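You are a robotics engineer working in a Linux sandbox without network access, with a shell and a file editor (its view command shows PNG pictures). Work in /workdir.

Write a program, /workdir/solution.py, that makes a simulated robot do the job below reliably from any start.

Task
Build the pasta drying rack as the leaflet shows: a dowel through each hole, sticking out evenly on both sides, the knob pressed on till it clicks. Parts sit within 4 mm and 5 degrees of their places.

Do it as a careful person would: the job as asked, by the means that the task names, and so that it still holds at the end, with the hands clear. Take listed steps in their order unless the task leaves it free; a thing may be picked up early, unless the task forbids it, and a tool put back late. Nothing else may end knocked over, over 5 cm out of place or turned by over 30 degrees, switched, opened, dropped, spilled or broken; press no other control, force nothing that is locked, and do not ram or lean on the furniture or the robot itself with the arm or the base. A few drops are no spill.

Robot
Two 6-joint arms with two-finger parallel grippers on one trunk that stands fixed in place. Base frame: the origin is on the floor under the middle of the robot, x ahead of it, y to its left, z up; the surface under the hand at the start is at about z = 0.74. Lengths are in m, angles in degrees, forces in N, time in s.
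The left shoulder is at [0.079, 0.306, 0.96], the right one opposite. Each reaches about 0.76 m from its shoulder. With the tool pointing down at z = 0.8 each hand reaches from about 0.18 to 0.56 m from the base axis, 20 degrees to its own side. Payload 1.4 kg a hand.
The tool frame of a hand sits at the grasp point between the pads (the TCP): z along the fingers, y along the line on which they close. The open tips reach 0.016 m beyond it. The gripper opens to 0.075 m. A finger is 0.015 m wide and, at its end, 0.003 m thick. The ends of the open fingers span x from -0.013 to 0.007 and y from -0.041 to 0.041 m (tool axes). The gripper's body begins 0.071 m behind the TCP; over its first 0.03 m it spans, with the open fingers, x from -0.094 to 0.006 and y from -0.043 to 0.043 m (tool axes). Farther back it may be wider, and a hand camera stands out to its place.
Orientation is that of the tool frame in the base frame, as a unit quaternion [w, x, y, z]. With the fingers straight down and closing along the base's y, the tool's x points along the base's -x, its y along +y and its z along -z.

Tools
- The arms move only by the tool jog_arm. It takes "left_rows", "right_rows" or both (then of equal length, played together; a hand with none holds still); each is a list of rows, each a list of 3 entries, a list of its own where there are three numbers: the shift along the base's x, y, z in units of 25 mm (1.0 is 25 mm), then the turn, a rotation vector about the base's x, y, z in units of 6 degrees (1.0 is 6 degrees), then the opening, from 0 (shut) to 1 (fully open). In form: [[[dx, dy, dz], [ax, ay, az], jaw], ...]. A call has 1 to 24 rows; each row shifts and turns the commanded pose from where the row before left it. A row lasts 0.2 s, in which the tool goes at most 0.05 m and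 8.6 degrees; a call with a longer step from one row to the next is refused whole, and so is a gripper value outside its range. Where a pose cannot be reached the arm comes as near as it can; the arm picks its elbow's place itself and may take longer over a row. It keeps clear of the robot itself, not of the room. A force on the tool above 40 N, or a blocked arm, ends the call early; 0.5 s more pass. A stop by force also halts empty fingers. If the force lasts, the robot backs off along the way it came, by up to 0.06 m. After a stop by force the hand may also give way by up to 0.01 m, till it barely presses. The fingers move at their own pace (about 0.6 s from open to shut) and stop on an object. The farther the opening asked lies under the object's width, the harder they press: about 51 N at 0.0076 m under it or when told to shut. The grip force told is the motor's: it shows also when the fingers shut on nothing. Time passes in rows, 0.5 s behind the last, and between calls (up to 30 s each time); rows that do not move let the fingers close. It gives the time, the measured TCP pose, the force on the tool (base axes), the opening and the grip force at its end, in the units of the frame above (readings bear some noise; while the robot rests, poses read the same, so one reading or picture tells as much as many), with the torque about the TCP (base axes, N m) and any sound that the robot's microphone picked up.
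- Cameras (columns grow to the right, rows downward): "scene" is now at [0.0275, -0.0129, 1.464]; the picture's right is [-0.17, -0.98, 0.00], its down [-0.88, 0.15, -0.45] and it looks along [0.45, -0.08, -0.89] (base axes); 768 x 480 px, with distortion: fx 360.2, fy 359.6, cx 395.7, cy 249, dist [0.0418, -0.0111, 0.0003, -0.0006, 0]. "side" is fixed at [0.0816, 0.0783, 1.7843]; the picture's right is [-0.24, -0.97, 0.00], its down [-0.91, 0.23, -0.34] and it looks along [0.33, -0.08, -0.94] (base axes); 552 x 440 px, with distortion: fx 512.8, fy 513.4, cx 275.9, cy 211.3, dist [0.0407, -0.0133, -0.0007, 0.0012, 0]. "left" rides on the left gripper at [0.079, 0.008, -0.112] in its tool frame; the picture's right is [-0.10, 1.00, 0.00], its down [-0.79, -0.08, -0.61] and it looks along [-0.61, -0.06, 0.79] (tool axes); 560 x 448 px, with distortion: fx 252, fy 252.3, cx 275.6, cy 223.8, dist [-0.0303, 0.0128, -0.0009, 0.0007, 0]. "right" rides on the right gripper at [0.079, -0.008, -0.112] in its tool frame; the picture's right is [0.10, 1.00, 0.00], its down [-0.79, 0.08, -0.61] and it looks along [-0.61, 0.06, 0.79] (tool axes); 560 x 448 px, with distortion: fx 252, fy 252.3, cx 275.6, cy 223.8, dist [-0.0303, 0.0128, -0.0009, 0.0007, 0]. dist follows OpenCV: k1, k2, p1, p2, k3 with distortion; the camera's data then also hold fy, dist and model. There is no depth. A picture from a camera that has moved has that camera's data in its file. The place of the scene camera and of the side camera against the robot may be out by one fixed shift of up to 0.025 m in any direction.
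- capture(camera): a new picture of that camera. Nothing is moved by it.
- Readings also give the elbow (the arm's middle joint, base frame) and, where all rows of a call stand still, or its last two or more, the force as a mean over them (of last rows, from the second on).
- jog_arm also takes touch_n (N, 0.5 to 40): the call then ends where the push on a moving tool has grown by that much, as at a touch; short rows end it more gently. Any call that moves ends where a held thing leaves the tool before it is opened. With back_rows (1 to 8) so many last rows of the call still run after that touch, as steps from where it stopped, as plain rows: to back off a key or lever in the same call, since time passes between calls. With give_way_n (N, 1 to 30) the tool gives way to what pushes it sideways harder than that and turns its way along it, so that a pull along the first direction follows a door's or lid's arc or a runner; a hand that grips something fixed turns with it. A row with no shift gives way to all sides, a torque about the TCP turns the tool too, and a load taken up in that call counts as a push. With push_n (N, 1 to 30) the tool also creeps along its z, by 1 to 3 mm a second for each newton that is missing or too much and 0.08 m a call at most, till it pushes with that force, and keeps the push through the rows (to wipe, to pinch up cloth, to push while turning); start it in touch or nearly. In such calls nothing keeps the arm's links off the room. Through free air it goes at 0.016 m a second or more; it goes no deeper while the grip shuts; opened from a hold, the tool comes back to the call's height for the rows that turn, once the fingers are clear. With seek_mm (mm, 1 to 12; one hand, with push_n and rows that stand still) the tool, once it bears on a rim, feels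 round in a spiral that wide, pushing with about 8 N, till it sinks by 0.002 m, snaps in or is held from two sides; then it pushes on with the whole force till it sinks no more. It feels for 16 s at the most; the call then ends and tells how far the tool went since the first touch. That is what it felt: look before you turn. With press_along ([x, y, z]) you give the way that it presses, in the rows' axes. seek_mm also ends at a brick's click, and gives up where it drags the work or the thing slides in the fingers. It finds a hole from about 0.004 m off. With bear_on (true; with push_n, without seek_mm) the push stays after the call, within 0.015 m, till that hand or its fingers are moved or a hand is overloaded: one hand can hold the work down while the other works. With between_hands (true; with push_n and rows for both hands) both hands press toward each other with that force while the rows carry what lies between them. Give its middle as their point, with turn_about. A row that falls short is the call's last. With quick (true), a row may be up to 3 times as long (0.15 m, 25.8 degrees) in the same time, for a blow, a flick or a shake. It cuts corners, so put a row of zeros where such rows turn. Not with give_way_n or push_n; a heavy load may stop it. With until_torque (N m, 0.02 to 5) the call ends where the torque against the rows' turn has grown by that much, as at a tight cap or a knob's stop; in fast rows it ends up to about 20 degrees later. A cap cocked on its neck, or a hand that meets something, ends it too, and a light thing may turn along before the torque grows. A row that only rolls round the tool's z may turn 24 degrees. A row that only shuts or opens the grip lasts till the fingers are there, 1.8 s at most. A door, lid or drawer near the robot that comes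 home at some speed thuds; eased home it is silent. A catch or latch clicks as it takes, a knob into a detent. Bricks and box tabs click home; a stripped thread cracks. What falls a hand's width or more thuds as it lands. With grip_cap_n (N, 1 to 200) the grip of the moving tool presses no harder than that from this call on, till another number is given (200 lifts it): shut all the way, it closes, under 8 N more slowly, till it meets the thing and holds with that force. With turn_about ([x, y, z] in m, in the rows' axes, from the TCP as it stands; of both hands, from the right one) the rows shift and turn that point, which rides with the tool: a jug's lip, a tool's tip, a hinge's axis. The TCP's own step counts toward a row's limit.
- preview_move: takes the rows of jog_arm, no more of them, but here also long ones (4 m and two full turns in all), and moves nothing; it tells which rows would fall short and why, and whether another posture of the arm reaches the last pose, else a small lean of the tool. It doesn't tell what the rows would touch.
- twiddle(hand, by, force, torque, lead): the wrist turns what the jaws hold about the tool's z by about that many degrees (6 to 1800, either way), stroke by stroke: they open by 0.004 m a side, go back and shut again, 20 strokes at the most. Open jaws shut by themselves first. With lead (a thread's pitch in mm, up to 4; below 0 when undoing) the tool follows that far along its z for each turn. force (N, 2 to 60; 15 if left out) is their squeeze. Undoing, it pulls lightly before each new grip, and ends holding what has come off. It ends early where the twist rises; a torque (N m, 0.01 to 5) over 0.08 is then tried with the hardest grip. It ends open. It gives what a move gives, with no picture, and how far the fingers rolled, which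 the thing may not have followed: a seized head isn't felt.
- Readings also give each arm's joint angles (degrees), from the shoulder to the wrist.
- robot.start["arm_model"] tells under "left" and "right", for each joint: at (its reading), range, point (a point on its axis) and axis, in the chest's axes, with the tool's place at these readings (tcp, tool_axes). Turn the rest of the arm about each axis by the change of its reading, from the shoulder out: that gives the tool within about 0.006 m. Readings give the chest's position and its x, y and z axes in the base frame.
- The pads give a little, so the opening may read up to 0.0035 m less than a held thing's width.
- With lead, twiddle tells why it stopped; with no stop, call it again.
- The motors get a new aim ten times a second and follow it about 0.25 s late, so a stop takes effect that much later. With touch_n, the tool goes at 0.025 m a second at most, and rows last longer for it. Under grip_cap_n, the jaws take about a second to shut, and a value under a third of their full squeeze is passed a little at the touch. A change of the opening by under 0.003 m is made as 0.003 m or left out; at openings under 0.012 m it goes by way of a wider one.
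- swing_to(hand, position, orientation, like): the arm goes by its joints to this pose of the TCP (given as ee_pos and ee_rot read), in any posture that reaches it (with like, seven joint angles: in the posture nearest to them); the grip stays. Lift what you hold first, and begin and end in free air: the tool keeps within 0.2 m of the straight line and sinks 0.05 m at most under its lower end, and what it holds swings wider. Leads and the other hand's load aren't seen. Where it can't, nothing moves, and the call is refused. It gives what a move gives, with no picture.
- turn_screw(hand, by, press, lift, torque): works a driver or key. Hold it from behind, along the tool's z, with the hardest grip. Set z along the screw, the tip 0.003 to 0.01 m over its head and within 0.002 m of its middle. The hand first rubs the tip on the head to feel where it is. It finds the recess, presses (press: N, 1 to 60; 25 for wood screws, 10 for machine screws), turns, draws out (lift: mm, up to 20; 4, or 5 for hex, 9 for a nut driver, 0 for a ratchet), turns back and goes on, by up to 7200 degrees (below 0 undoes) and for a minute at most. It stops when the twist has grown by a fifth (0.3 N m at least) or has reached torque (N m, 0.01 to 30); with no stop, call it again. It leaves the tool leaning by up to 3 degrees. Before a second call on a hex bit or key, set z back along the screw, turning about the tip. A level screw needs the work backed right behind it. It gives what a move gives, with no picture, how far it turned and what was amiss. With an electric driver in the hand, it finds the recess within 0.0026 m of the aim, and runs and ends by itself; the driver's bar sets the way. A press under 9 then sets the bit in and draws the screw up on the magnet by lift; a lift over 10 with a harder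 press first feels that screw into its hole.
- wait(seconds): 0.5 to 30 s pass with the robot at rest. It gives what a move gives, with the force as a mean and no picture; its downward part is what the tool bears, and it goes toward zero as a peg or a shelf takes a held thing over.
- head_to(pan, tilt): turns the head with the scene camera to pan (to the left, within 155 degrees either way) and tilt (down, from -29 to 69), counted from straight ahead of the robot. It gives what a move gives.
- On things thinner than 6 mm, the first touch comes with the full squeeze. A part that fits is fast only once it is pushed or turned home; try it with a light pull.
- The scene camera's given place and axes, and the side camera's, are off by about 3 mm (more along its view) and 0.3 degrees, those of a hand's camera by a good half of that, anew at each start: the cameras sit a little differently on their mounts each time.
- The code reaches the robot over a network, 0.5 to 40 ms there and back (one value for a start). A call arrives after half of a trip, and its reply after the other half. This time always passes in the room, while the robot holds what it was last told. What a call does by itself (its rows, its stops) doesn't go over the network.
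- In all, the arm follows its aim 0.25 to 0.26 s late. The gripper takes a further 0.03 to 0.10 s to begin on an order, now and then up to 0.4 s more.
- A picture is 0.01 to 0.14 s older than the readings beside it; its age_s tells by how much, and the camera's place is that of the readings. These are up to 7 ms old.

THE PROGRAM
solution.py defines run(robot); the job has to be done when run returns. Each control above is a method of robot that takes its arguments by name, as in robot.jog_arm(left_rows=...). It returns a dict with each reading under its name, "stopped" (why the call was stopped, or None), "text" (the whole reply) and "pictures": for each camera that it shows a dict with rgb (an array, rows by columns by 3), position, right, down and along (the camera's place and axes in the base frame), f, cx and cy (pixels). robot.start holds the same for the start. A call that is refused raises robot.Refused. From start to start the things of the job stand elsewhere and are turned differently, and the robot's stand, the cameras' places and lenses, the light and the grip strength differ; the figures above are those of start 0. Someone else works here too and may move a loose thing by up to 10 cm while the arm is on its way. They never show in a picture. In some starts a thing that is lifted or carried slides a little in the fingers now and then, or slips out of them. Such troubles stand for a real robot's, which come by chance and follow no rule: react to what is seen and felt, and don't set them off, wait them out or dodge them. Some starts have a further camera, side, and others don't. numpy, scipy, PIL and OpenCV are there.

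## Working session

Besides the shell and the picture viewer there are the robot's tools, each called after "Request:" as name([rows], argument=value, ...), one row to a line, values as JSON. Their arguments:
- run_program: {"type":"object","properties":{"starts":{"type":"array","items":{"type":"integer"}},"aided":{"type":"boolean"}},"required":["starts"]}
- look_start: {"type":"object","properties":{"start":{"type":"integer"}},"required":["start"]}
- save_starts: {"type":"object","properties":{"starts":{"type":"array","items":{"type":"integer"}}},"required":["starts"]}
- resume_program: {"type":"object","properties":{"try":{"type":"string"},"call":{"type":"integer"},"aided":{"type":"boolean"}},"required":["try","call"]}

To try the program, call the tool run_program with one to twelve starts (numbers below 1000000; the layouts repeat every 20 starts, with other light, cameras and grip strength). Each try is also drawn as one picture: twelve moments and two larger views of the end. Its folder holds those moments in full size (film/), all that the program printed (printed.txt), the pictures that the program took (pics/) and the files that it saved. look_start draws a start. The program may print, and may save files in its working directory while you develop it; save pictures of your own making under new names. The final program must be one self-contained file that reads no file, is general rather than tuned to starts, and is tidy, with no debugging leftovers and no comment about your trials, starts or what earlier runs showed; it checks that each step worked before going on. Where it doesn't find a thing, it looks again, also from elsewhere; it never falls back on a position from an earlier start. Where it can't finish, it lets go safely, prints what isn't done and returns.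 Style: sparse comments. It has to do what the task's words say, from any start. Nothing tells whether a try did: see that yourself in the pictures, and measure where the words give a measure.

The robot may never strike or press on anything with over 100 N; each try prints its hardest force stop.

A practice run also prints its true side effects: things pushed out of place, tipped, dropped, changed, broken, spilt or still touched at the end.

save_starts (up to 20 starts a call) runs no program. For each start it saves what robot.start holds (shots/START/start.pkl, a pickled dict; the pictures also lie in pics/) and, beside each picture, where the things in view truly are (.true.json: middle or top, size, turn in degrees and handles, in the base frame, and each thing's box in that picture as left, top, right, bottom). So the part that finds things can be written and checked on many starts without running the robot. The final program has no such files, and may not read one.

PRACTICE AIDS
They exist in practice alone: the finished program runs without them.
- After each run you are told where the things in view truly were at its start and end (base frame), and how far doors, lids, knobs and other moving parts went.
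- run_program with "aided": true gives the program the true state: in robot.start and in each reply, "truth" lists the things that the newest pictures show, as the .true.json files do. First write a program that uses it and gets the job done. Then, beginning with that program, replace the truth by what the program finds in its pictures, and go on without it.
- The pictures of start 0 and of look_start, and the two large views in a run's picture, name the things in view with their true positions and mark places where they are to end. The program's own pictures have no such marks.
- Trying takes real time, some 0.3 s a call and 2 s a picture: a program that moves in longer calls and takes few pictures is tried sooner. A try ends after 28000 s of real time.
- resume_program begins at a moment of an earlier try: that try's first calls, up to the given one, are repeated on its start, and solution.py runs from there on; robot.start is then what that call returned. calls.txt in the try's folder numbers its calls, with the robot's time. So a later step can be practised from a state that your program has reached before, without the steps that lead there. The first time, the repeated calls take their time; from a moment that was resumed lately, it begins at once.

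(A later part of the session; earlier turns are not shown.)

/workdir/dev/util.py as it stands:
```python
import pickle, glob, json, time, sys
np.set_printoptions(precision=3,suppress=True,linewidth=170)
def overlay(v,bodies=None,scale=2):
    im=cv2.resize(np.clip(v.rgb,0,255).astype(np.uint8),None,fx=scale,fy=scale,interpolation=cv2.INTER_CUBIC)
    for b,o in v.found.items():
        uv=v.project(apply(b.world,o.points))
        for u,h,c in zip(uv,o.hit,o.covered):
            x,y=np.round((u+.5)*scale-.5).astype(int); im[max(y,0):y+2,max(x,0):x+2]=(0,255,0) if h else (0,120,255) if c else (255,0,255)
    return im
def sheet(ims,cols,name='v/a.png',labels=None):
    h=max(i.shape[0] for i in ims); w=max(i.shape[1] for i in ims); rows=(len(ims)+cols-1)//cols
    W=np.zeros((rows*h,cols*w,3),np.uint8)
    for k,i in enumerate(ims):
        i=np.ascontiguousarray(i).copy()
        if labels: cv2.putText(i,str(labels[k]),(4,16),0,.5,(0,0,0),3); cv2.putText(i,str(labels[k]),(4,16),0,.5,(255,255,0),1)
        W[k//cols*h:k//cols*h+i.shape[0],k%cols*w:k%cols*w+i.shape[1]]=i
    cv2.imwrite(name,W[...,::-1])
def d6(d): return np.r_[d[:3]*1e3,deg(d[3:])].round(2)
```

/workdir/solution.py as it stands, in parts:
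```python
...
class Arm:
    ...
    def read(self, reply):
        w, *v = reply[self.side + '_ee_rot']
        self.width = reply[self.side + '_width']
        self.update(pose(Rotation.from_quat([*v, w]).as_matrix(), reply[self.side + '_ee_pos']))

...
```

View /workdir/v/a.png

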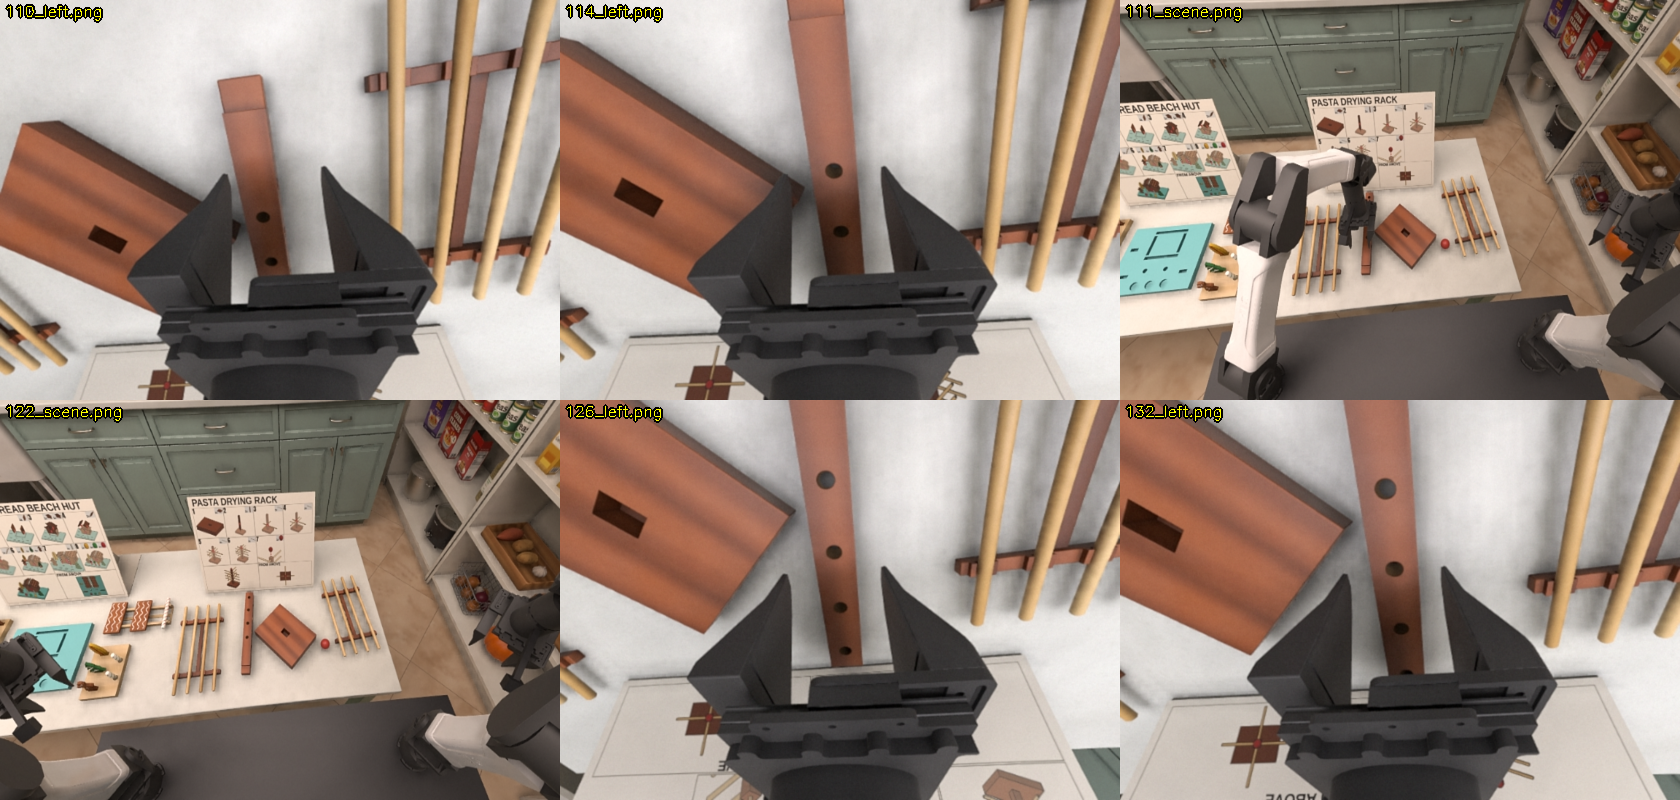

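Request:
run_program(starts=[56,57,58,59])

```text
start 56: the program ran to its end; ended at 1070 s after 824 calls; force stops 0; side effects: none; picture: runs/073_start56/film.png
truly, at the start (base frame, m): rack foot middle [0.346, -0.127, 0.755], turned -90.0 degrees; rack post middle [0.341, 0.022, 0.754], turned -93.0 degrees; long dowel middle [0.322, 0.222, 0.757], turned 14.0 degrees; long dowel middle [0.331, 0.183, 0.757], turned 14.0 degrees; long dowel middle [0.335, -0.32, 0.757], turned 5.0 degrees; long dowel middle [0.339, -0.36, 0.757], turned 5.0 degrees; long dowel middle [0.34, 0.144, 0.757], turned 14.0 degrees; long dowel middle [0.349, 0.106, 0.757], turned 14.0 degrees; long dowel middle [0.342, -0.4, 0.757], turned 5.0 degrees; long dowel middle [0.345, -0.438, 0.757], turned 5.0 degrees; red knob middle [0.246, -0.215, 0.756], turned 169.0 degrees; dowel rest middle [0.335, 0.164, 0.748], turned -76.0 degrees; dowel rest middle [0.34, -0.379, 0.748], turned -85.0 degrees; long peppermint stick middle [0.465, 0.296, 0.758], turned -90.0 degrees; leaflet middle [0.617, -0.102, 0.873], turned -90.0 degrees; short peppermint stick middle [0.27, 0.412, 0.769], turned -90.0 degrees
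truly, at the end (base frame, m): rack foot middle [0.344, -0.129, 0.755], turned -135.0 degrees; rack post middle [0.344, -0.129, 0.889], turned -135.0 degrees; long dowel middle [0.344, -0.128, 0.976], turned 45.0 degrees; long dowel middle [0.344, -0.129, 0.928], turned 45.0 degrees; long dowel middle [0.344, -0.129, 0.856], turned -44.0 degrees; long dowel middle [0.343, -0.128, 0.904], turned -44.0 degrees; long dowel middle [0.345, -0.128, 0.88], turned 45.0 degrees; long dowel middle [0.344, -0.13, 0.832], turned 45.0 degrees; long dowel middle [0.345, -0.13, 0.952], turned -45.0 degrees; long dowel middle [0.345, -0.13, 1.0], turned -45.0 degrees; red knob middle [0.344, -0.129, 1.036], turned 124.0 degrees; gingerbread man middle [0.245, 0.468, 0.778], turned -90.0 degrees; fir tree cookie middle [0.295, 0.468, 0.779], turned -90.0 degrees; short peppermint stick middle [0.27, 0.412, 0.769], turned -90.0 degrees; surfboard cookie middle [0.345, 0.468, 0.783], turned -90.0 degrees; short peppermint stick middle [0.32, 0.412, 0.769], turned -90.0 degrees

start 57: the program ran to its end; ended at 1239 s after 945 calls; force stops 0; side effects: none; picture: runs/073_start57/film.png
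truly, at the start (base frame, m): rack foot middle [0.498, -0.033, 0.755], turned -9.0 degrees; rack post middle [0.464, 0.103, 0.754], turned -95.0 degrees; long dowel middle [0.467, 0.294, 0.757], turned -6.0 degrees; long dowel middle [0.463, 0.254, 0.757], turned -6.0 degrees; long dowel middle [0.473, -0.189, 0.757], turned -9.0 degrees; long dowel middle [0.467, -0.228, 0.757], turned -9.0 degrees; long dowel middle [0.459, 0.214, 0.757], turned -6.0 degrees; long dowel middle [0.455, 0.175, 0.757], turned -6.0 degrees; long dowel middle [0.462, -0.268, 0.757], turned -9.0 degrees; long dowel middle [0.456, -0.307, 0.757], turned -9.0 degrees; red knob middle [0.336, -0.06, 0.756], turned -98.0 degrees; short peppermint stick middle [0.37, 0.512, 0.769], turned -90.0 degrees; gingerbread man middle [0.345, 0.568, 0.778], turned -90.0 degrees; short peppermint stick middle [0.42, 0.512, 0.769], turned -90.0 degrees; fir tree cookie middle [0.395, 0.568, 0.779], turned -90.0 degrees; cookie rack middle [0.395, 0.55, 0.747], turned -90.0 degrees
truly, at the end (base frame, m): rack foot middle [0.498, -0.056, 0.755], turned 45.0 degrees; rack post middle [0.498, -0.056, 0.889], turned -135.0 degrees; long dowel middle [0.5, -0.055, 0.976], turned 45.0 degrees; long dowel middle [0.498, -0.057, 0.928], turned 46.0 degrees; long dowel middle [0.498, -0.057, 0.856], turned 136.0 degrees; long dowel middle [0.498, -0.056, 0.904], turned -44.0 degrees; long dowel middle [0.499, -0.055, 0.88], turned -134.0 degrees; long dowel middle [0.499, -0.056, 0.832], turned -135.0 degrees; long dowel middle [0.499, -0.056, 0.952], turned -45.0 degrees; long dowel middle [0.497, -0.056, 1.0], turned -45.0 degrees; red knob middle [0.498, -0.056, 1.036], turned -115.0 degrees; gingerbread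 man middle [0.345, 0.568, 0.778], turned -90.0 degrees; short peppermint stick middle [0.37, 0.512, 0.769], turned -90.0 degrees; fir tree cookie middle [0.395, 0.568, 0.779], turned -90.0 degrees; short peppermint stick middle [0.42, 0.512, 0.769], turned -90.0 degrees; cookie rack middle [0.395, 0.55, 0.747], turned -90.0 degrees

start 58: the program ran to its end; ended at 1040 s after 851 calls; force stops 0; side effects: none; picture: runs/073_start58/film.png
truly, at the start (base frame, m): rack foot middle [0.486, -0.009, 0.755], turned -74.0 degrees; rack post middle [0.442, 0.123, 0.754], turned -89.0 degrees; long dowel middle [0.456, 0.332, 0.757], turned 7.0 degrees; long dowel middle [0.461, 0.292, 0.757], turned 7.0 degrees; long dowel middle [0.467, -0.221, 0.757], turned -2.0 degrees; long dowel middle [0.466, -0.261, 0.757], turned -2.0 degrees; long dowel middle [0.465, 0.252, 0.757], turned 7.0 degrees; long dowel middle [0.47, 0.214, 0.757], turned 7.0 degrees; long dowel middle [0.464, -0.301, 0.757], turned -2.0 degrees; long dowel middle [0.462, -0.34, 0.757], turned -2.0 degrees; red knob middle [0.311, -0.118, 0.756], turned 91.0 degrees; short peppermint stick middle [0.37, 0.512, 0.769], turned -90.0 degrees; gingerbread man middle [0.345, 0.568, 0.778], turned -90.0 degrees; short peppermint stick middle [0.42, 0.512, 0.769], turned -90.0 degrees; fir tree cookie middle [0.395, 0.568, 0.779], turned -90.0 degrees; cookie rack middle [0.395, 0.55, 0.747], turned -90.0 degrees
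truly, at the end (base frame, m): rack foot middle [0.474, -0.029, 0.755], turned -136.0 degrees; rack post middle [0.474, -0.029, 0.889], turned -136.0 degrees; long dowel middle [0.475, -0.029, 1.0], turned -46.0 degrees; long dowel middle [0.473, -0.028, 0.952], turned -46.0 degrees; long dowel middle [0.475, -0.027, 0.832], turned 44.0 degrees; long dowel middle [0.474, -0.028, 0.88], turned 44.0 degrees; long dowel middle [0.474, -0.028, 0.904], turned -46.0 degrees; long dowel middle [0.474, -0.028, 0.856], turned -46.0 degrees; long dowel middle [0.475, -0.028, 0.928], turned 44.0 degrees; long dowel middle [0.473, -0.029, 0.976], turned 44.0 degrees; red knob middle [0.474, -0.029, 1.036], turned 90.0 degrees; gingerbread man middle [0.345, 0.568, 0.778], turned -90.0 degrees; short peppermint stick middle [0.37, 0.512, 0.769], turned -90.0 degrees; fir tree cookie middle [0.395, 0.568, 0.779], turned -90.0 degrees; short peppermint stick middle [0.42, 0.512, 0.769], turned -90.0 degrees; cookie rack middle [0.395, 0.55, 0.747], turned -90.0 degrees

start 59: the program ran to its end; ended at 1102 s after 868 calls; force stops 0; side effects: none; picture: runs/073_start59/film.png
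truly, at the start (base frame, m): rack foot middle [0.278, -0.066, 0.755], turned -80.0 degrees; rack post middle [0.31, 0.069, 0.754], turned -91.0 degrees; long dowel middle [0.314, 0.271, 0.757], turned 4.0 degrees; long dowel middle [0.317, 0.231, 0.757], turned 4.0 degrees; long dowel middle [0.314, -0.252, 0.757], turned 12.0 degrees; long dowel middle [0.323, -0.291, 0.757], turned 12.0 degrees; long dowel middle [0.32, 0.191, 0.757], turned 4.0 degrees; long dowel middle [0.322, 0.152, 0.757], turned 4.0 degrees; long dowel middle [0.331, -0.33, 0.757], turned 12.0 degrees; long dowel middle [0.339, -0.369, 0.757], turned 12.0 degrees; red knob middle [0.431, -0.122, 0.756], turned -34.0 degrees; dowel rest middle [0.327, -0.31, 0.748], turned -78.0 degrees; dowel rest middle [0.318, 0.212, 0.748], turned -86.0 degrees; leaflet middle [0.583, -0.103, 0.873], turned -90.0 degrees; long peppermint stick middle [0.415, 0.346, 0.758], turned -90.0 degrees; gingerbread roof middle [0.415, 0.431, 0.755], turned -90.0 degrees
truly, at the end (base frame, m): rack foot middle [0.309, -0.078, 0.755], turned -134.0 degrees; rack post middle [0.309, -0.078, 0.889], turned -134.0 degrees; long dowel middle [0.309, -0.078, 0.976], turned 46.0 degrees; long dowel middle [0.309, -0.078, 0.928], turned 46.0 degrees; long dowel middle [0.308, -0.077, 0.856], turned -44.0 degrees; long dowel middle [0.309, -0.078, 0.904], turned -43.0 degrees; long dowel middle [0.308, -0.079, 0.88], turned 46.0 degrees; long dowel middle [0.309, -0.078, 0.832], turned 45.0 degrees; long dowel middle [0.31, -0.079, 0.952], turned -44.0 degrees; long dowel middle [0.309, -0.079, 1.0], turned -44.0 degrees; red knob middle [0.309, -0.078, 1.036], turned -111.0 degrees; gingerbread man middle [0.195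, 0.518, 0.778], turned -90.0 degrees; fir tree cookie middle [0.245, 0.518, 0.779], turned -90.0 degrees; short peppermint stick middle [0.22, 0.462, 0.769], turned -90.0 degrees; surfboard cookie middle [0.295, 0.518, 0.783], turned -90.0 degrees; short peppermint stick middle [0.27, 0.462, 0.769], turned -90.0 degrees
```

```bash
cd /workdir && md5sum solution.py
python - <<'E'
import cv2,glob
exec(open('dev/util.py').read())
ds=sorted(glob.glob('runs/07[123]_start5*'),key=lambda d:d[-2:])
ims=[];
for d in ds:
    f=sorted(glob.glob(d+'/film/*.png'))[-1]
    im=cv2.imread(f)[...,::-1]
    ims.append(cv2.resize(im,(512,320),interpolation=cv2.INTER_AREA))
sheet(ims,4,'v/a.png',[d[-7:] for d in ds])
E
```

```text
318a98e173f2d75748aaaf4df4b71f7e  solution.pyTraceback (most recent call last):
  File "<stdin>", line 2, in <module>
  File "<string>", line 2, in <module>
NameError: name 'np' is not defined
```

View /workdir/v/a.png

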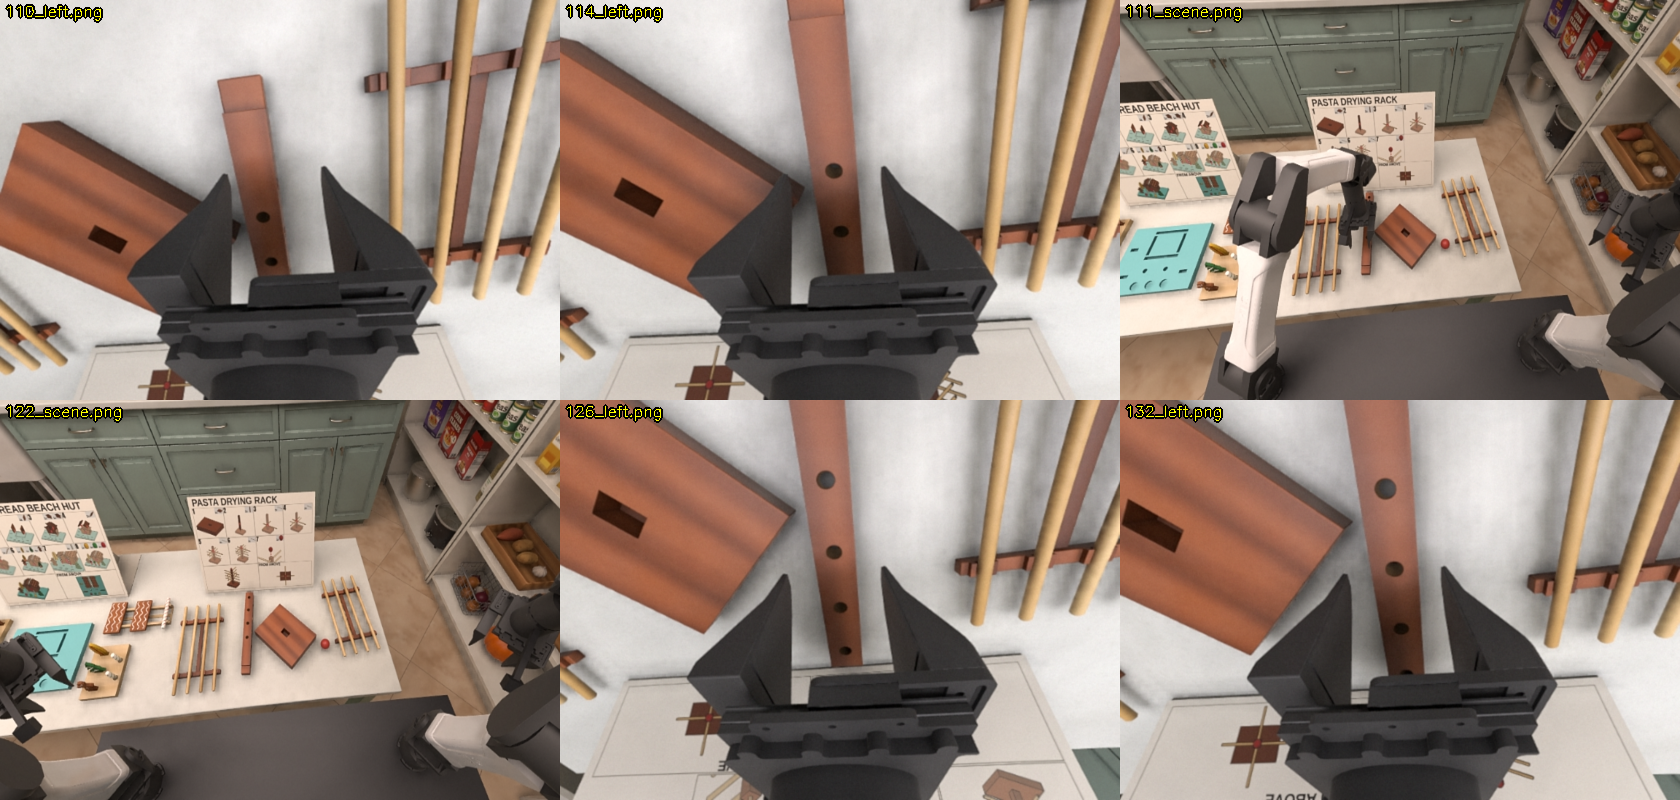

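```bash
cd /workdir && python - <<'E'
import cv2,glob,numpy as np
exec(open('dev/util.py').read())
ds=sorted(glob.glob('runs/07[123]_start5*'),key=lambda d:d[-2:])
ims=[];
for d in ds:
    f=sorted(glob.glob(d+'/film/*.png'))[-1]
    im=cv2.imread(f)[...,::-1]
    ims.append(cv2.resize(im,(512,320),interpolation=cv2.INTER_AREA))
sheet(ims,4,'v/ends.png',[d[-7:] for d in ds])
E
```

```text
(no output)
```

View /workdir/v/ends.png

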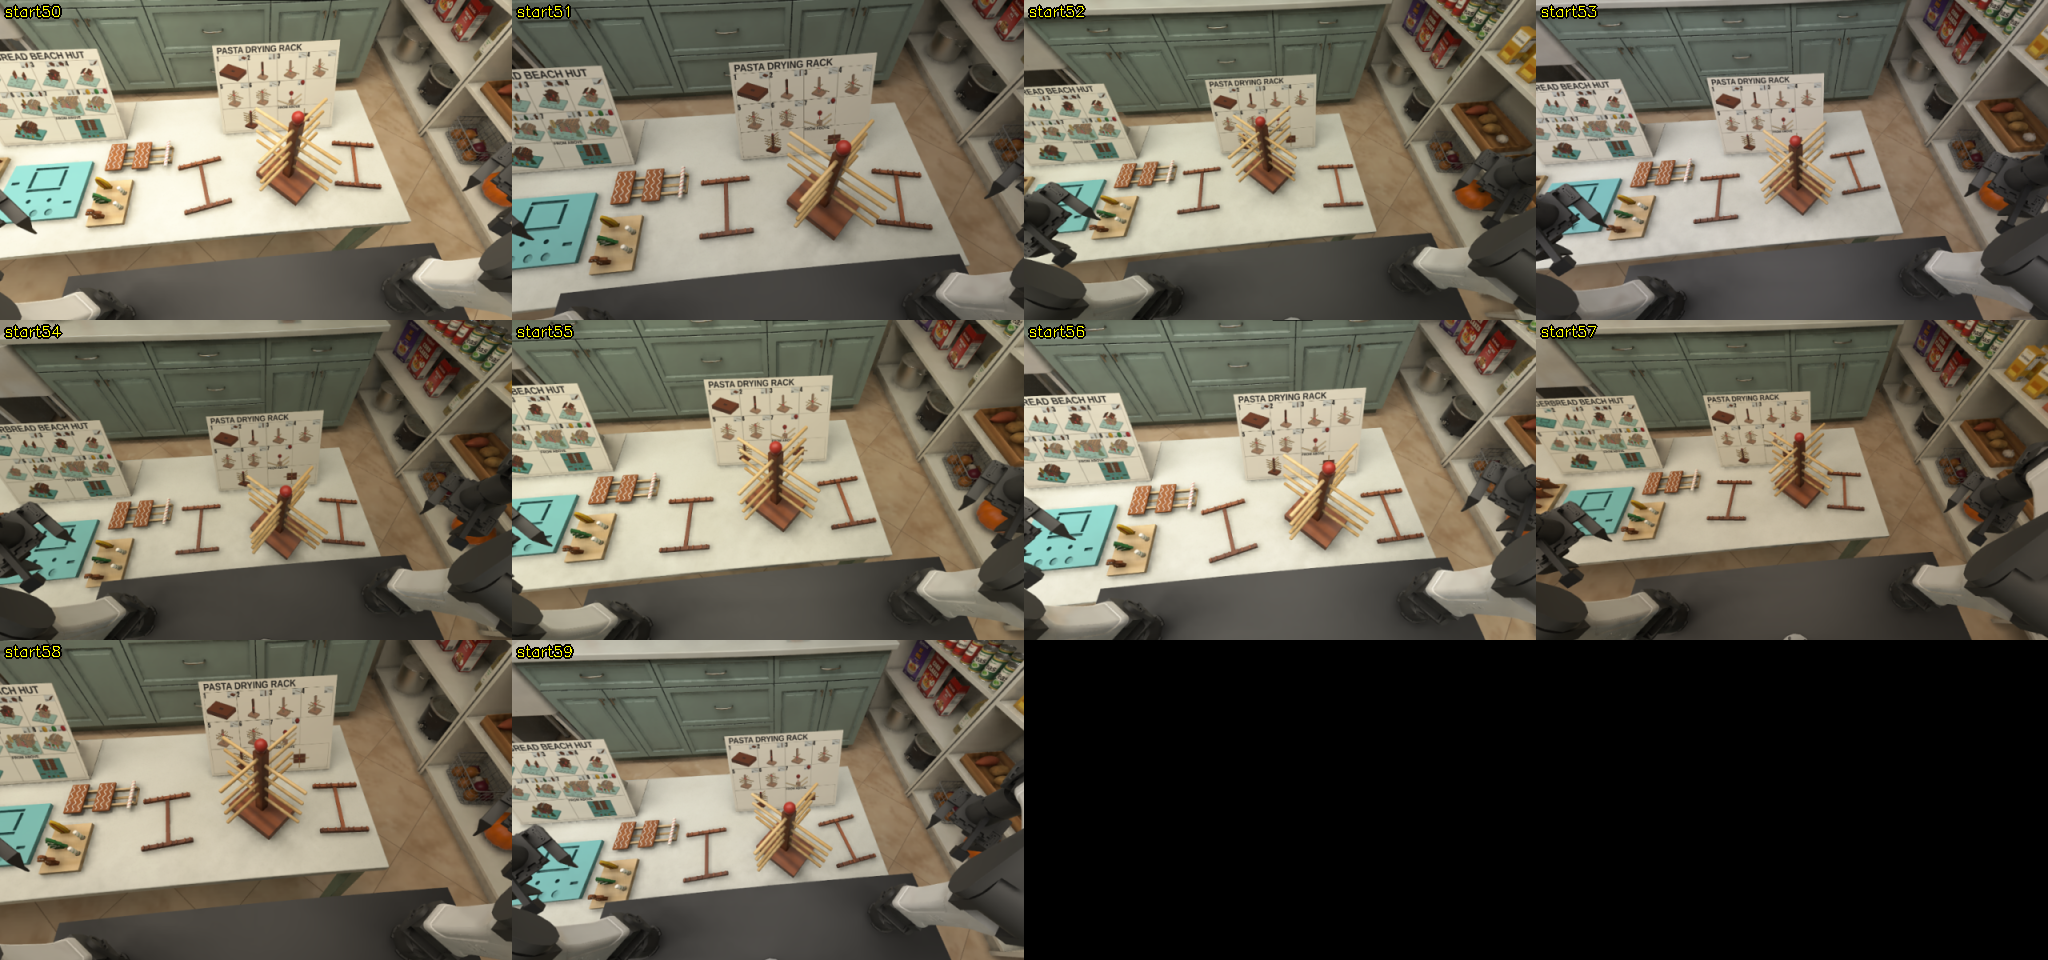

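Request:
run_program(starts=[60,61,62,63,64,65,66,67,68,69])

```text
start 60: the program ran to its end; ended at 957 s after 781 calls; force stops 0; side effects: none; picture: runs/074_start60/film.png
truly, at the start (base frame, m): rack foot middle [0.379, -0.183, 0.755], turned -179.0 degrees; rack post middle [0.394, -0.006, 0.754], turned -82.0 degrees; long dowel middle [0.431, 0.195, 0.757], turned -5.0 degrees; long dowel middle [0.427, 0.155, 0.757], turned -5.0 degrees; long dowel middle [0.377, -0.31, 0.757], turned -7.0 degrees; long dowel middle [0.372, -0.35, 0.757], turned -7.0 degrees; long dowel middle [0.424, 0.115, 0.757], turned -5.0 degrees; long dowel middle [0.421, 0.077, 0.757], turned -5.0 degrees; long dowel middle [0.367, -0.39, 0.757], turned -7.0 degrees; long dowel middle [0.362, -0.428, 0.757], turned -7.0 degrees; red knob middle [0.277, -0.078, 0.756], turned -175.0 degrees; dowel rest middle [0.37, -0.369, 0.748], turned -97.0 degrees; dowel rest middle [0.426, 0.136, 0.748], turned -95.0 degrees; long peppermint stick middle [0.515, 0.296, 0.758], turned -90.0 degrees; leaflet middle [0.692, -0.081, 0.873], turned -90.0 degrees
truly, at the end (base frame, m): rack foot middle [0.413, -0.154, 0.755], turned -135.0 degrees; rack post middle [0.414, -0.154, 0.889], turned -135.0 degrees; long dowel middle [0.412, -0.155, 0.976], turned 45.0 degrees; long dowel middle [0.414, -0.153, 0.928], turned 44.0 degrees; long dowel middle [0.413, -0.153, 0.856], turned -45.0 degrees; long dowel middle [0.414, -0.154, 0.904], turned -45.0 degrees; long dowel middle [0.413, -0.154, 0.88], turned 45.0 degrees; long dowel middle [0.414, -0.153, 0.832], turned 44.0 degrees; long dowel middle [0.413, -0.153, 0.952], turned -45.0 degrees; long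 dowel middle [0.412, -0.153, 1.0], turned -45.0 degrees; red knob middle [0.414, -0.154, 1.036], turned 174.0 degrees; gingerbread man middle [0.295, 0.468, 0.778], turned -90.0 degrees; fir tree cookie middle [0.345, 0.468, 0.779], turned -90.0 degrees; short peppermint stick middle [0.32, 0.412, 0.769], turned -90.0 degrees; cookie rack middle [0.345, 0.45, 0.747], turned -90.0 degrees; surfboard cookie middle [0.395, 0.468, 0.783], turned -90.0 degrees

start 61: the program ran to its end; ended at 1076 s after 885 calls; force stops 0; side effects: none; picture: runs/074_start61/film.png
truly, at the start (base frame, m): rack foot middle [0.404, -0.09, 0.755], turned -105.0 degrees; rack post middle [0.339, 0.059, 0.754], turned -86.0 degrees; long dowel middle [0.333, 0.248, 0.757], turned 0.0 degrees; long dowel middle [0.333, 0.208, 0.757], turned 0.0 degrees; long dowel middle [0.353, -0.245, 0.757], turned -1.0 degrees; long dowel middle [0.352, -0.285, 0.757], turned -1.0 degrees; long dowel middle [0.333, 0.168, 0.757], turned 0.0 degrees; long dowel middle [0.333, 0.129, 0.757], turned 0.0 degrees; long dowel middle [0.351, -0.325, 0.757], turned -1.0 degrees; long dowel middle [0.351, -0.364, 0.757], turned -1.0 degrees; red knob middle [0.249, -0.128, 0.756], turned -98.0 degrees; dowel rest middle [0.352, -0.304, 0.748], turned -91.0 degrees; dowel rest middle [0.333, 0.188, 0.748], turned -90.0 degrees; leaflet middle [0.634, -0.038, 0.873], turned -92.0 degrees; long peppermint stick middle [0.465, 0.346, 0.758], turned -90.0 degrees
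truly, at the end (base frame, m): rack foot middle [0.356, -0.095, 0.755], turned -134.0 degrees; rack post middle [0.356, -0.095, 0.889], turned -134.0 degrees; long dowel middle [0.356, -0.096, 0.976], turned 46.0 degrees; long dowel middle [0.357, -0.095, 0.928], turned 46.0 degrees; long dowel middle [0.356, -0.095, 0.856], turned -44.0 degrees; long dowel middle [0.357, -0.095, 0.904], turned -44.0 degrees; long dowel middle [0.356, -0.095, 0.88], turned 46.0 degrees; long dowel middle [0.357, -0.095, 0.832], turned 46.0 degrees; long dowel middle [0.356, -0.094, 0.952], turned -44.0 degrees; long dowel middle [0.356, -0.094, 1.0], turned -44.0 degrees; red knob middle [0.356, -0.095, 1.036], turned -148.0 degrees; gingerbread man middle [0.245, 0.518, 0.778], turned -90.0 degrees; short peppermint stick middle [0.27, 0.462, 0.769], turned -90.0 degrees; fir tree cookie middle [0.295, 0.518, 0.779], turned -90.0 degrees; short peppermint stick middle [0.32, 0.462, 0.769], turned -90.0 degrees; surfboard cookie middle [0.345, 0.518, 0.783], turned -90.0 degrees

start 62: the program ran to its end; ended at 1008 s after 790 calls; force stops 0; side effects: none; picture: runs/074_start62/film.png
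truly, at the start (base frame, m): rack foot middle [0.26, -0.149, 0.755], turned -175.0 degrees; rack post middle [0.327, -0.03, 0.754], turned -91.0 degrees; long dowel middle [0.297, 0.177, 0.757], turned -2.0 degrees; long dowel middle [0.295, 0.137, 0.757], turned -2.0 degrees; long dowel middle [0.288, -0.33, 0.757], turned -5.0 degrees; long dowel middle [0.284, -0.37, 0.757], turned -5.0 degrees; long dowel middle [0.293, 0.098, 0.757], turned -2.0 degrees; long dowel middle [0.292, 0.059, 0.757], turned -2.0 degrees; long dowel middle [0.281, -0.41, 0.757], turned -5.0 degrees; long dowel middle [0.278, -0.448, 0.757], turned -5.0 degrees; red knob middle [0.396, -0.23, 0.756], turned 65.0 degrees; dowel rest middle [0.294, 0.118, 0.748], turned -92.0 degrees; dowel rest middle [0.283, -0.389, 0.748], turned -95.0 degrees; long peppermint stick middle [0.415, 0.246, 0.758], turned -90.0 degrees; leaflet middle [0.585, -0.159, 0.873], turned -91.0 degrees; short peppermint stick middle [0.27, 0.362, 0.769], turned -90.0 degrees
truly, at the end (base frame, m): rack foot middle [0.3, -0.18, 0.755], turned 135.0 degrees; rack post middle [0.3, -0.18, 0.889], turned 134.0 degrees; long dowel middle [0.299, -0.18, 1.0], turned 44.0 degrees; long dowel middle [0.299, -0.181, 0.952], turned 44.0 degrees; long dowel middle [0.299, -0.18, 0.832], turned -44.0 degrees; long dowel middle [0.3, -0.18, 0.88], turned -45.0 degrees; long dowel middle [0.3, -0.18, 0.904], turned 44.0 degrees; long dowel middle [0.299, -0.18, 0.856], turned 45.0 degrees; long dowel middle [0.301, -0.18, 0.928], turned -46.0 degrees; long dowel middle [0.301, -0.18, 0.976], turned -45.0 degrees; red knob middle [0.3, -0.18, 1.036], turned 19.0 degrees; gingerbread man middle [0.195, 0.418, 0.778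], turned -90.0 degrees; fir tree cookie middle [0.245, 0.418, 0.779], turned -90.0 degrees; surfboard cookie middle [0.295, 0.418, 0.783], turned -90.0 degrees; short peppermint stick middle [0.22, 0.362, 0.769], turned -90.0 degrees; cookie rack middle [0.245, 0.4, 0.747], turned -90.0 degrees

start 63: the program ran to its end; ended at 1637 s after 1419 calls; force stops 0; side effects: none; picture: runs/074_start63/film.png
truly, at the start (base frame, m): rack foot middle [0.301, -0.052, 0.755], turned 84.0 degrees; rack post middle [0.351, 0.07, 0.754], turned -90.0 degrees; long dowel middle [0.337, 0.28, 0.757], turned 5.0 degrees; long dowel middle [0.341, 0.24, 0.757], turned 5.0 degrees; long dowel middle [0.324, -0.192, 0.757], turned 10.0 degrees; long dowel middle [0.331, -0.231, 0.757], turned 10.0 degrees; long dowel middle [0.345, 0.201, 0.757], turned 5.0 degrees; long dowel middle [0.349, 0.162, 0.757], turned 5.0 degrees; long dowel middle [0.338, -0.27, 0.757], turned 10.0 degrees; long dowel middle [0.345, -0.309, 0.757], turned 10.0 degrees; red knob middle [0.459, -0.068, 0.756], turned -160.0 degrees; dowel rest middle [0.343, 0.221, 0.748], turned -85.0 degrees; dowel rest middle [0.334, -0.25, 0.748], turned -80.0 degrees; long peppermint stick middle [0.465, 0.346, 0.758], turned -90.0 degrees; leaflet middle [0.623, -0.073, 0.873], turned -89.0 degrees; short peppermint stick middle [0.32, 0.462, 0.769], turned -90.0 degrees
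truly, at the end (base frame, m): rack foot middle [0.328, -0.07, 0.755], turned 45.0 degrees; rack post middle [0.328, -0.07, 0.889], turned -135.0 degrees; long dowel middle [0.328, -0.069, 0.976], turned 45.0 degrees; long dowel middle [0.328, -0.07, 0.928], turned 45.0 degrees; long dowel middle [0.329, -0.072, 0.856], turned -46.0 degrees; long dowel middle [0.327, -0.07, 0.952], turned -45.0 degrees; long dowel middle [0.327, -0.072, 0.88], turned 45.0 degrees; long dowel middle [0.327, -0.071, 0.832], turned 45.0 degrees; long dowel middle [0.328, -0.071, 0.904], turned -45.0 degrees; long dowel middle [0.326, -0.069, 1.0], turned -45.0 degrees; red knob middle [0.451, 0.081, 0.756], turned 170.0 degrees; gingerbread man middle [0.245, 0.518, 0.778], turned -90.0 degrees; short peppermint stick middle [0.27, 0.462, 0.769], turned -90.0 degrees; fir tree cookie middle [0.295, 0.518, 0.779], turned -90.0 degrees; short peppermint stick middle [0.32, 0.462, 0.769], turned -90.0 degrees; surfboard cookie middle [0.345, 0.518, 0.783], turned -90.0 degrees
Trying again because dowel 1 cannot be reached.
Trying again because dowel 1 cannot be reached.
Trying again because the knob would not go in.
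Trying again because the knob would not go in.
Trying again because the knob would not go in.
Trying again because the knob would not go in.
Stopped because the knob would not go in. Not done: the knob is not on.

start 64: the program ran to its end; ended at 899 s after 722 calls; force stops 0; side effects: none; picture: runs/074_start64/film.png
truly, at the start (base frame, m): rack foot middle [0.353, -0.007, 0.755], turned -102.0 degrees; rack post middle [0.314, 0.12, 0.754], turned -90.0 degrees; long dowel middle [0.307, 0.329, 0.757], turned 2.0 degrees; long dowel middle [0.308, 0.289, 0.757], turned 2.0 degrees; long dowel middle [0.287, -0.18, 0.757], turned -4.0 degrees; long dowel middle [0.284, -0.22, 0.757], turned -4.0 degrees; long dowel middle [0.309, 0.249, 0.757], turned 2.0 degrees; long dowel middle [0.311, 0.21, 0.757], turned 2.0 degrees; long dowel middle [0.281, -0.26, 0.757], turned -4.0 degrees; long dowel middle [0.278, -0.298, 0.757], turned -4.0 degrees; red knob middle [0.222, -0.118, 0.756], turned 59.0 degrees; dowel rest middle [0.309, 0.27, 0.748], turned -88.0 degrees; dowel rest middle [0.283, -0.239, 0.748], turned -94.0 degrees; long peppermint stick middle [0.415, 0.396, 0.758], turned -90.0 degrees; leaflet middle [0.583, -0.133, 0.873], turned -92.0 degrees; gingerbread roof middle [0.415, 0.481, 0.755], turned -90.0 degrees
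truly, at the end (base frame, m): rack foot middle [0.314, -0.027, 0.755], turned 43.0 degrees; rack post middle [0.314, -0.027, 0.889], turned -137.0 degrees; long dowel middle [0.315, -0.027, 0.976], turned 43.0 degrees; long dowel middle [0.315, -0.026, 0.928], turned 44.0 degrees; long dowel middle [0.314, -0.026, 0.856], turned -46.0 degrees; long dowel middle [0.315, -0.027, 0.904], turned -46.0 degrees; long dowel middle [0.314, -0.027, 0.88], turned 43.0 degrees; long dowel middle [0.315, -0.027, 0.832], turned 43.0 degrees; long dowel middle [0.314, -0.027, 0.952], turned -47.0 degrees; long dowel middle [0.314, -0.027, 1.0], turned -47.0 degrees; red knob middle [0.314, -0.027, 1.036], turned 104.0 degrees; short peppermint stick middle [0.22, 0.512, 0.769], turned -90.0 degrees; short peppermint stick middle [0.27, 0.512, 0.769], turned -90.0 degrees; gingerbread man middle [0.195, 0.568, 0.778], turned -90.0 degrees; fir tree cookie middle [0.245, 0.568, 0.779], turned -90.0 degrees; surfboard cookie middle [0.295, 0.568, 0.783], turned -90.0 degrees

start 65: the program ran to its end; ended at 1021 s after 809 calls; force stops 0; side effects: none; picture: runs/074_start65/film.png
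truly, at the start (base frame, m): rack foot middle [0.368, -0.112, 0.755], turned -90.0 degrees; rack post middle [0.298, 0.03, 0.754], turned -91.0 degrees; long dowel middle [0.269, 0.208, 0.757], turned 5.0 degrees; long dowel middle [0.272, 0.168, 0.757], turned 5.0 degrees; long dowel middle [0.319, -0.316, 0.757], turned -1.0 degrees; long dowel middle [0.319, -0.356, 0.757], turned -1.0 degrees; long dowel middle [0.276, 0.128, 0.757], turned 5.0 degrees; long dowel middle [0.28, 0.089, 0.757], turned 5.0 degrees; long dowel middle [0.318, -0.396, 0.757], turned -1.0 degrees; long dowel middle [0.317, -0.435, 0.757], turned -1.0 degrees; red knob middle [0.269, -0.143, 0.756], turned 103.0 degrees; dowel rest middle [0.274, 0.148, 0.748], turned -85.0 degrees; dowel rest middle [0.318, -0.375, 0.748], turned -91.0 degrees; leaflet middle [0.581, -0.101, 0.873], turned -87.0 degrees; long peppermint stick middle [0.415, 0.296, 0.758], turned -90.0 degrees; gingerbread roof middle [0.415, 0.381, 0.755], turned -90.0 degrees
truly, at the end (base frame, m): rack foot middle [0.299, -0.119, 0.755], turned -137.0 degrees; rack post middle [0.299, -0.119, 0.889], turned -136.0 degrees; long dowel middle [0.3, -0.119, 0.976], turned 43.0 degrees; long dowel middle [0.299, -0.12, 0.928], turned 44.0 degrees; long dowel middle [0.298, -0.119, 0.856], turned -45.0 degrees; long dowel middle [0.3, -0.12, 0.904], turned -47.0 degrees; long dowel middle [0.3, -0.119, 0.88], turned 43.0 degrees; long dowel middle [0.298, -0.12, 0.832], turned 45.0 degrees; long dowel middle [0.299, -0.12, 0.952], turned -47.0 degrees; long dowel middle [0.299, -0.119, 1.0], turned -46.0 degrees; red knob middle [0.299, -0.119, 1.036], turned 43.0 degrees; gingerbread man middle [0.195, 0.468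, 0.778], turned -90.0 degrees; fir tree cookie middle [0.245, 0.468, 0.779], turned -90.0 degrees; surfboard cookie middle [0.295, 0.468, 0.783], turned -90.0 degrees; short peppermint stick middle [0.22, 0.412, 0.769], turned -90.0 degrees; short peppermint stick middle [0.27, 0.412, 0.769], turned -90.0 degrees

start 66: the program ran to its end; ended at 1042 s after 829 calls; force stops 0; side effects: none; picture: runs/074_start66/film.png
truly, at the start (base frame, m): rack foot middle [0.382, -0.107, 0.755], turned -85.0 degrees; rack post middle [0.354, 0.026, 0.754], turned -93.0 degrees; long dowel middle [0.359, 0.215, 0.757], turned 3.0 degrees; long dowel middle [0.362, 0.175, 0.757], turned 3.0 degrees; long dowel middle [0.327, -0.285, 0.757], turned -6.0 degrees; long dowel middle [0.323, -0.324, 0.757], turned -6.0 degrees; long dowel middle [0.364, 0.135, 0.757], turned 3.0 degrees; long dowel middle [0.367, 0.096, 0.757], turned 3.0 degrees; long dowel middle [0.319, -0.364, 0.757], turned -6.0 degrees; long dowel middle [0.314, -0.403, 0.757], turned -6.0 degrees; red knob middle [0.259, -0.117, 0.756], turned 31.0 degrees; dowel rest middle [0.363, 0.155, 0.748], turned -87.0 degrees; dowel rest middle [0.321, -0.344, 0.748], turned -96.0 degrees; long peppermint stick middle [0.465, 0.296, 0.758], turned -90.0 degrees; leaflet middle [0.624, -0.123, 0.873], turned -89.0 degrees; short peppermint stick middle [0.27, 0.412, 0.769], turned -90.0 degrees
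truly, at the end (base frame, m): rack foot middle [0.343, -0.123, 0.755], turned -135.0 degrees; rack post middle [0.343, -0.123, 0.889], turned -135.0 degrees; long dowel middle [0.343, -0.123, 0.976], turned 45.0 degrees; long dowel middle [0.344, -0.123, 0.928], turned 44.0 degrees; long dowel middle [0.343, -0.122, 0.856], turned -45.0 degrees; long dowel middle [0.343, -0.123, 0.904], turned -46.0 degrees; long dowel middle [0.343, -0.123, 0.88], turned 44.0 degrees; long dowel middle [0.343, -0.124, 0.832], turned 44.0 degrees; long dowel middle [0.344, -0.123, 0.952], turned -46.0 degrees; long dowel middle [0.343, -0.122, 1.0], turned -46.0 degrees; red knob middle [0.343, -0.123, 1.036], turned -164.0 degrees; gingerbread man middle [0.245, 0.468, 0.778], turned -90.0 degrees; fir tree cookie middle [0.295, 0.468, 0.779], turned -90.0 degrees; short peppermint stick middle [0.27, 0.412, 0.769], turned -90.0 degrees; surfboard cookie middle [0.345, 0.468, 0.783], turned -90.0 degrees; short peppermint stick middle [0.32, 0.412, 0.769], turned -90.0 degrees

start 67: the program ran to its end; ended at 1067 s after 824 calls; force stops 0; side effects: none; picture: runs/074_start67/film.png
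truly, at the start (base frame, m): rack foot middle [0.282, -0.006, 0.755], turned -84.0 degrees; rack post middle [0.298, 0.127, 0.754], turned -93.0 degrees; long dowel middle [0.272, 0.334, 0.757], turned 4.0 degrees; long dowel middle [0.275, 0.294, 0.757], turned 4.0 degrees; long dowel middle [0.322, -0.209, 0.757], turned 5.0 degrees; long dowel middle [0.325, -0.249, 0.757], turned 5.0 degrees; long dowel middle [0.279, 0.254, 0.757], turned 4.0 degrees; long dowel middle [0.282, 0.215, 0.757], turned 4.0 degrees; long dowel middle [0.328, -0.289, 0.757], turned 5.0 degrees; long dowel middle [0.331, -0.328, 0.757], turned 5.0 degrees; red knob middle [0.326, -0.149, 0.756], turned -175.0 degrees; dowel rest middle [0.277, 0.275, 0.748], turned -86.0 degrees; dowel rest middle [0.326, -0.268, 0.748], turned -85.0 degrees; leaflet middle [0.579, 0.044, 0.873], turned -93.0 degrees; long peppermint stick middle [0.415, 0.396, 0.758], turned -90.0 degrees; gingerbread roof middle [0.415, 0.481, 0.755], turned -90.0 degrees
truly, at the end (base frame, m): rack foot middle [0.301, -0.024, 0.755], turned -136.0 degrees; rack post middle [0.301, -0.024, 0.889], turned -136.0 degrees; long dowel middle [0.302, -0.024, 0.976], turned 44.0 degrees; long dowel middle [0.301, -0.024, 0.928], turned 44.0 degrees; long dowel middle [0.301, -0.024, 0.856], turned -45.0 degrees; long dowel middle [0.301, -0.023, 0.904], turned -46.0 degrees; long dowel middle [0.301, -0.023, 0.88], turned 44.0 degrees; long dowel middle [0.3, -0.026, 0.832], turned 43.0 degrees; long dowel middle [0.3, -0.024, 0.952], turned -45.0 degrees; long dowel middle [0.301, -0.025, 1.0], turned -46.0 degrees; red knob middle [0.301, -0.024, 1.036], turned 141.0 degrees; short peppermint stick middle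 [0.22, 0.512, 0.769], turned -90.0 degrees; short peppermint stick middle [0.27, 0.512, 0.769], turned -90.0 degrees; gingerbread man middle [0.195, 0.568, 0.778], turned -90.0 degrees; fir tree cookie middle [0.245, 0.568, 0.779], turned -90.0 degrees; surfboard cookie middle [0.295, 0.568, 0.783], turned -90.0 degrees
Trying again because dowel 1 cannot be reached.

start 68: the program ran to its end; ended at 977 s after 786 calls; force stops 0; side effects: none; picture: runs/074_start68/film.png
truly, at the start (base frame, m): rack foot middle [0.44, -0.035, 0.755], turned -89.0 degrees; rack post middle [0.39, 0.114, 0.754], turned -88.0 degrees; long dowel middle [0.384, 0.305, 0.757], turned 6.0 degrees; long dowel middle [0.388, 0.265, 0.757], turned 6.0 degrees; long dowel middle [0.422, -0.185, 0.757], turned -2.0 degrees; long dowel middle [0.421, -0.225, 0.757], turned -2.0 degrees; long dowel middle [0.392, 0.225, 0.757], turned 6.0 degrees; long dowel middle [0.396, 0.187, 0.757], turned 6.0 degrees; long dowel middle [0.42, -0.265, 0.757], turned -2.0 degrees; long dowel middle [0.418, -0.304, 0.757], turned -2.0 degrees; red knob middle [0.336, -0.035, 0.756], turned 110.0 degrees; dowel rest middle [0.42, -0.244, 0.748], turned -92.0 degrees; dowel rest middle [0.39, 0.246, 0.748], turned -84.0 degrees; leaflet middle [0.679, -0.017, 0.873], turned -89.0 degrees; long peppermint stick middle [0.515, 0.396, 0.758], turned -90.0 degrees; short peppermint stick middle [0.32, 0.512, 0.769], turned -90.0 degrees
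truly, at the end (base frame, m): rack foot middle [0.402, -0.04, 0.755], turned -136.0 degrees; rack post middle [0.403, -0.04, 0.889], turned -136.0 degrees; long dowel middle [0.403, -0.039, 0.976], turned 44.0 degrees; long dowel middle [0.404, -0.039, 0.928], turned 43.0 degrees; long dowel middle [0.402, -0.039, 0.856], turned -45.0 degrees; long dowel middle [0.404, -0.04, 0.904], turned -46.0 degrees; long dowel middle [0.403, -0.04, 0.88], turned 44.0 degrees; long dowel middle [0.401, -0.041, 0.832], turned 43.0 degrees; long dowel middle [0.403, -0.039, 0.952], turned -46.0 degrees; long dowel middle [0.404, -0.041, 1.0], turned -46.0 degrees; red knob middle [0.403, -0.04, 1.036], turned 92.0 degrees; gingerbread man middle [0.295, 0.568, 0.778], turned -90.0 degrees; short peppermint stick middle [0.32, 0.512, 0.769], turned -90.0 degrees; fir tree cookie middle [0.345, 0.568, 0.779], turned -90.0 degrees; short peppermint stick middle [0.37, 0.512, 0.769], turned -90.0 degrees; cookie rack middle [0.345, 0.55, 0.747], turned -90.0 degrees

start 69: the program ran to its end; ended at 1004 s after 862 calls; force stops 0; side effects: none; picture: runs/074_start69/film.png
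truly, at the start (base frame, m): rack foot middle [0.558, -0.061, 0.755], turned -127.0 degrees; rack post middle [0.493, 0.107, 0.754], turned -95.0 degrees; long dowel middle [0.498, 0.319, 0.757], turned 6.0 degrees; long dowel middle [0.502, 0.279, 0.757], turned 6.0 degrees; long dowel middle [0.483, -0.214, 0.757], turned -5.0 degrees; long dowel middle [0.48, -0.254, 0.757], turned -5.0 degrees; long dowel middle [0.506, 0.239, 0.757], turned 6.0 degrees; long dowel middle [0.511, 0.201, 0.757], turned 6.0 degrees; long dowel middle [0.476, -0.294, 0.757], turned -5.0 degrees; long dowel middle [0.472, -0.332, 0.757], turned -5.0 degrees; red knob middle [0.361, -0.004, 0.756], turned -156.0 degrees; gingerbread man middle [0.395, 0.568, 0.778], turned -90.0 degrees; short peppermint stick middle [0.42, 0.512, 0.769], turned -90.0 degrees; fir tree cookie middle [0.445, 0.568, 0.779], turned -90.0 degrees; short peppermint stick middle [0.47, 0.512, 0.769], turned -90.0 degrees; cookie rack middle [0.445, 0.55, 0.747], turned -90.0 degrees
truly, at the end (base frame, m): rack foot middle [0.56, -0.063, 0.755], turned -127.0 degrees; rack post middle [0.56, -0.063, 0.889], turned -127.0 degrees; long dowel middle [0.562, -0.064, 1.0], turned -37.0 degrees; long dowel middle [0.561, -0.064, 0.952], turned -37.0 degrees; long dowel middle [0.56, -0.063, 0.832], turned 54.0 degrees; long dowel middle [0.56, -0.062, 0.88], turned 54.0 degrees; long dowel middle [0.561, -0.064, 0.903], turned -37.0 degrees; long dowel middle [0.56, -0.063, 0.855], turned -38.0 degrees; long dowel middle [0.56, -0.064, 0.928], turned 53.0 degrees; long dowel middle [0.559, -0.064, 0.976], turned 53.0 degrees; red knob middle [0.56, -0.063, 1.036], turned 109.0 degrees; gingerbread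 man middle [0.395, 0.568, 0.778], turned -90.0 degrees; short peppermint stick middle [0.42, 0.512, 0.769], turned -90.0 degrees; fir tree cookie middle [0.445, 0.568, 0.779], turned -90.0 degrees; short peppermint stick middle [0.47, 0.512, 0.769], turned -90.0 degrees; cookie rack middle [0.445, 0.55, 0.747], turned -90.0 degrees
```

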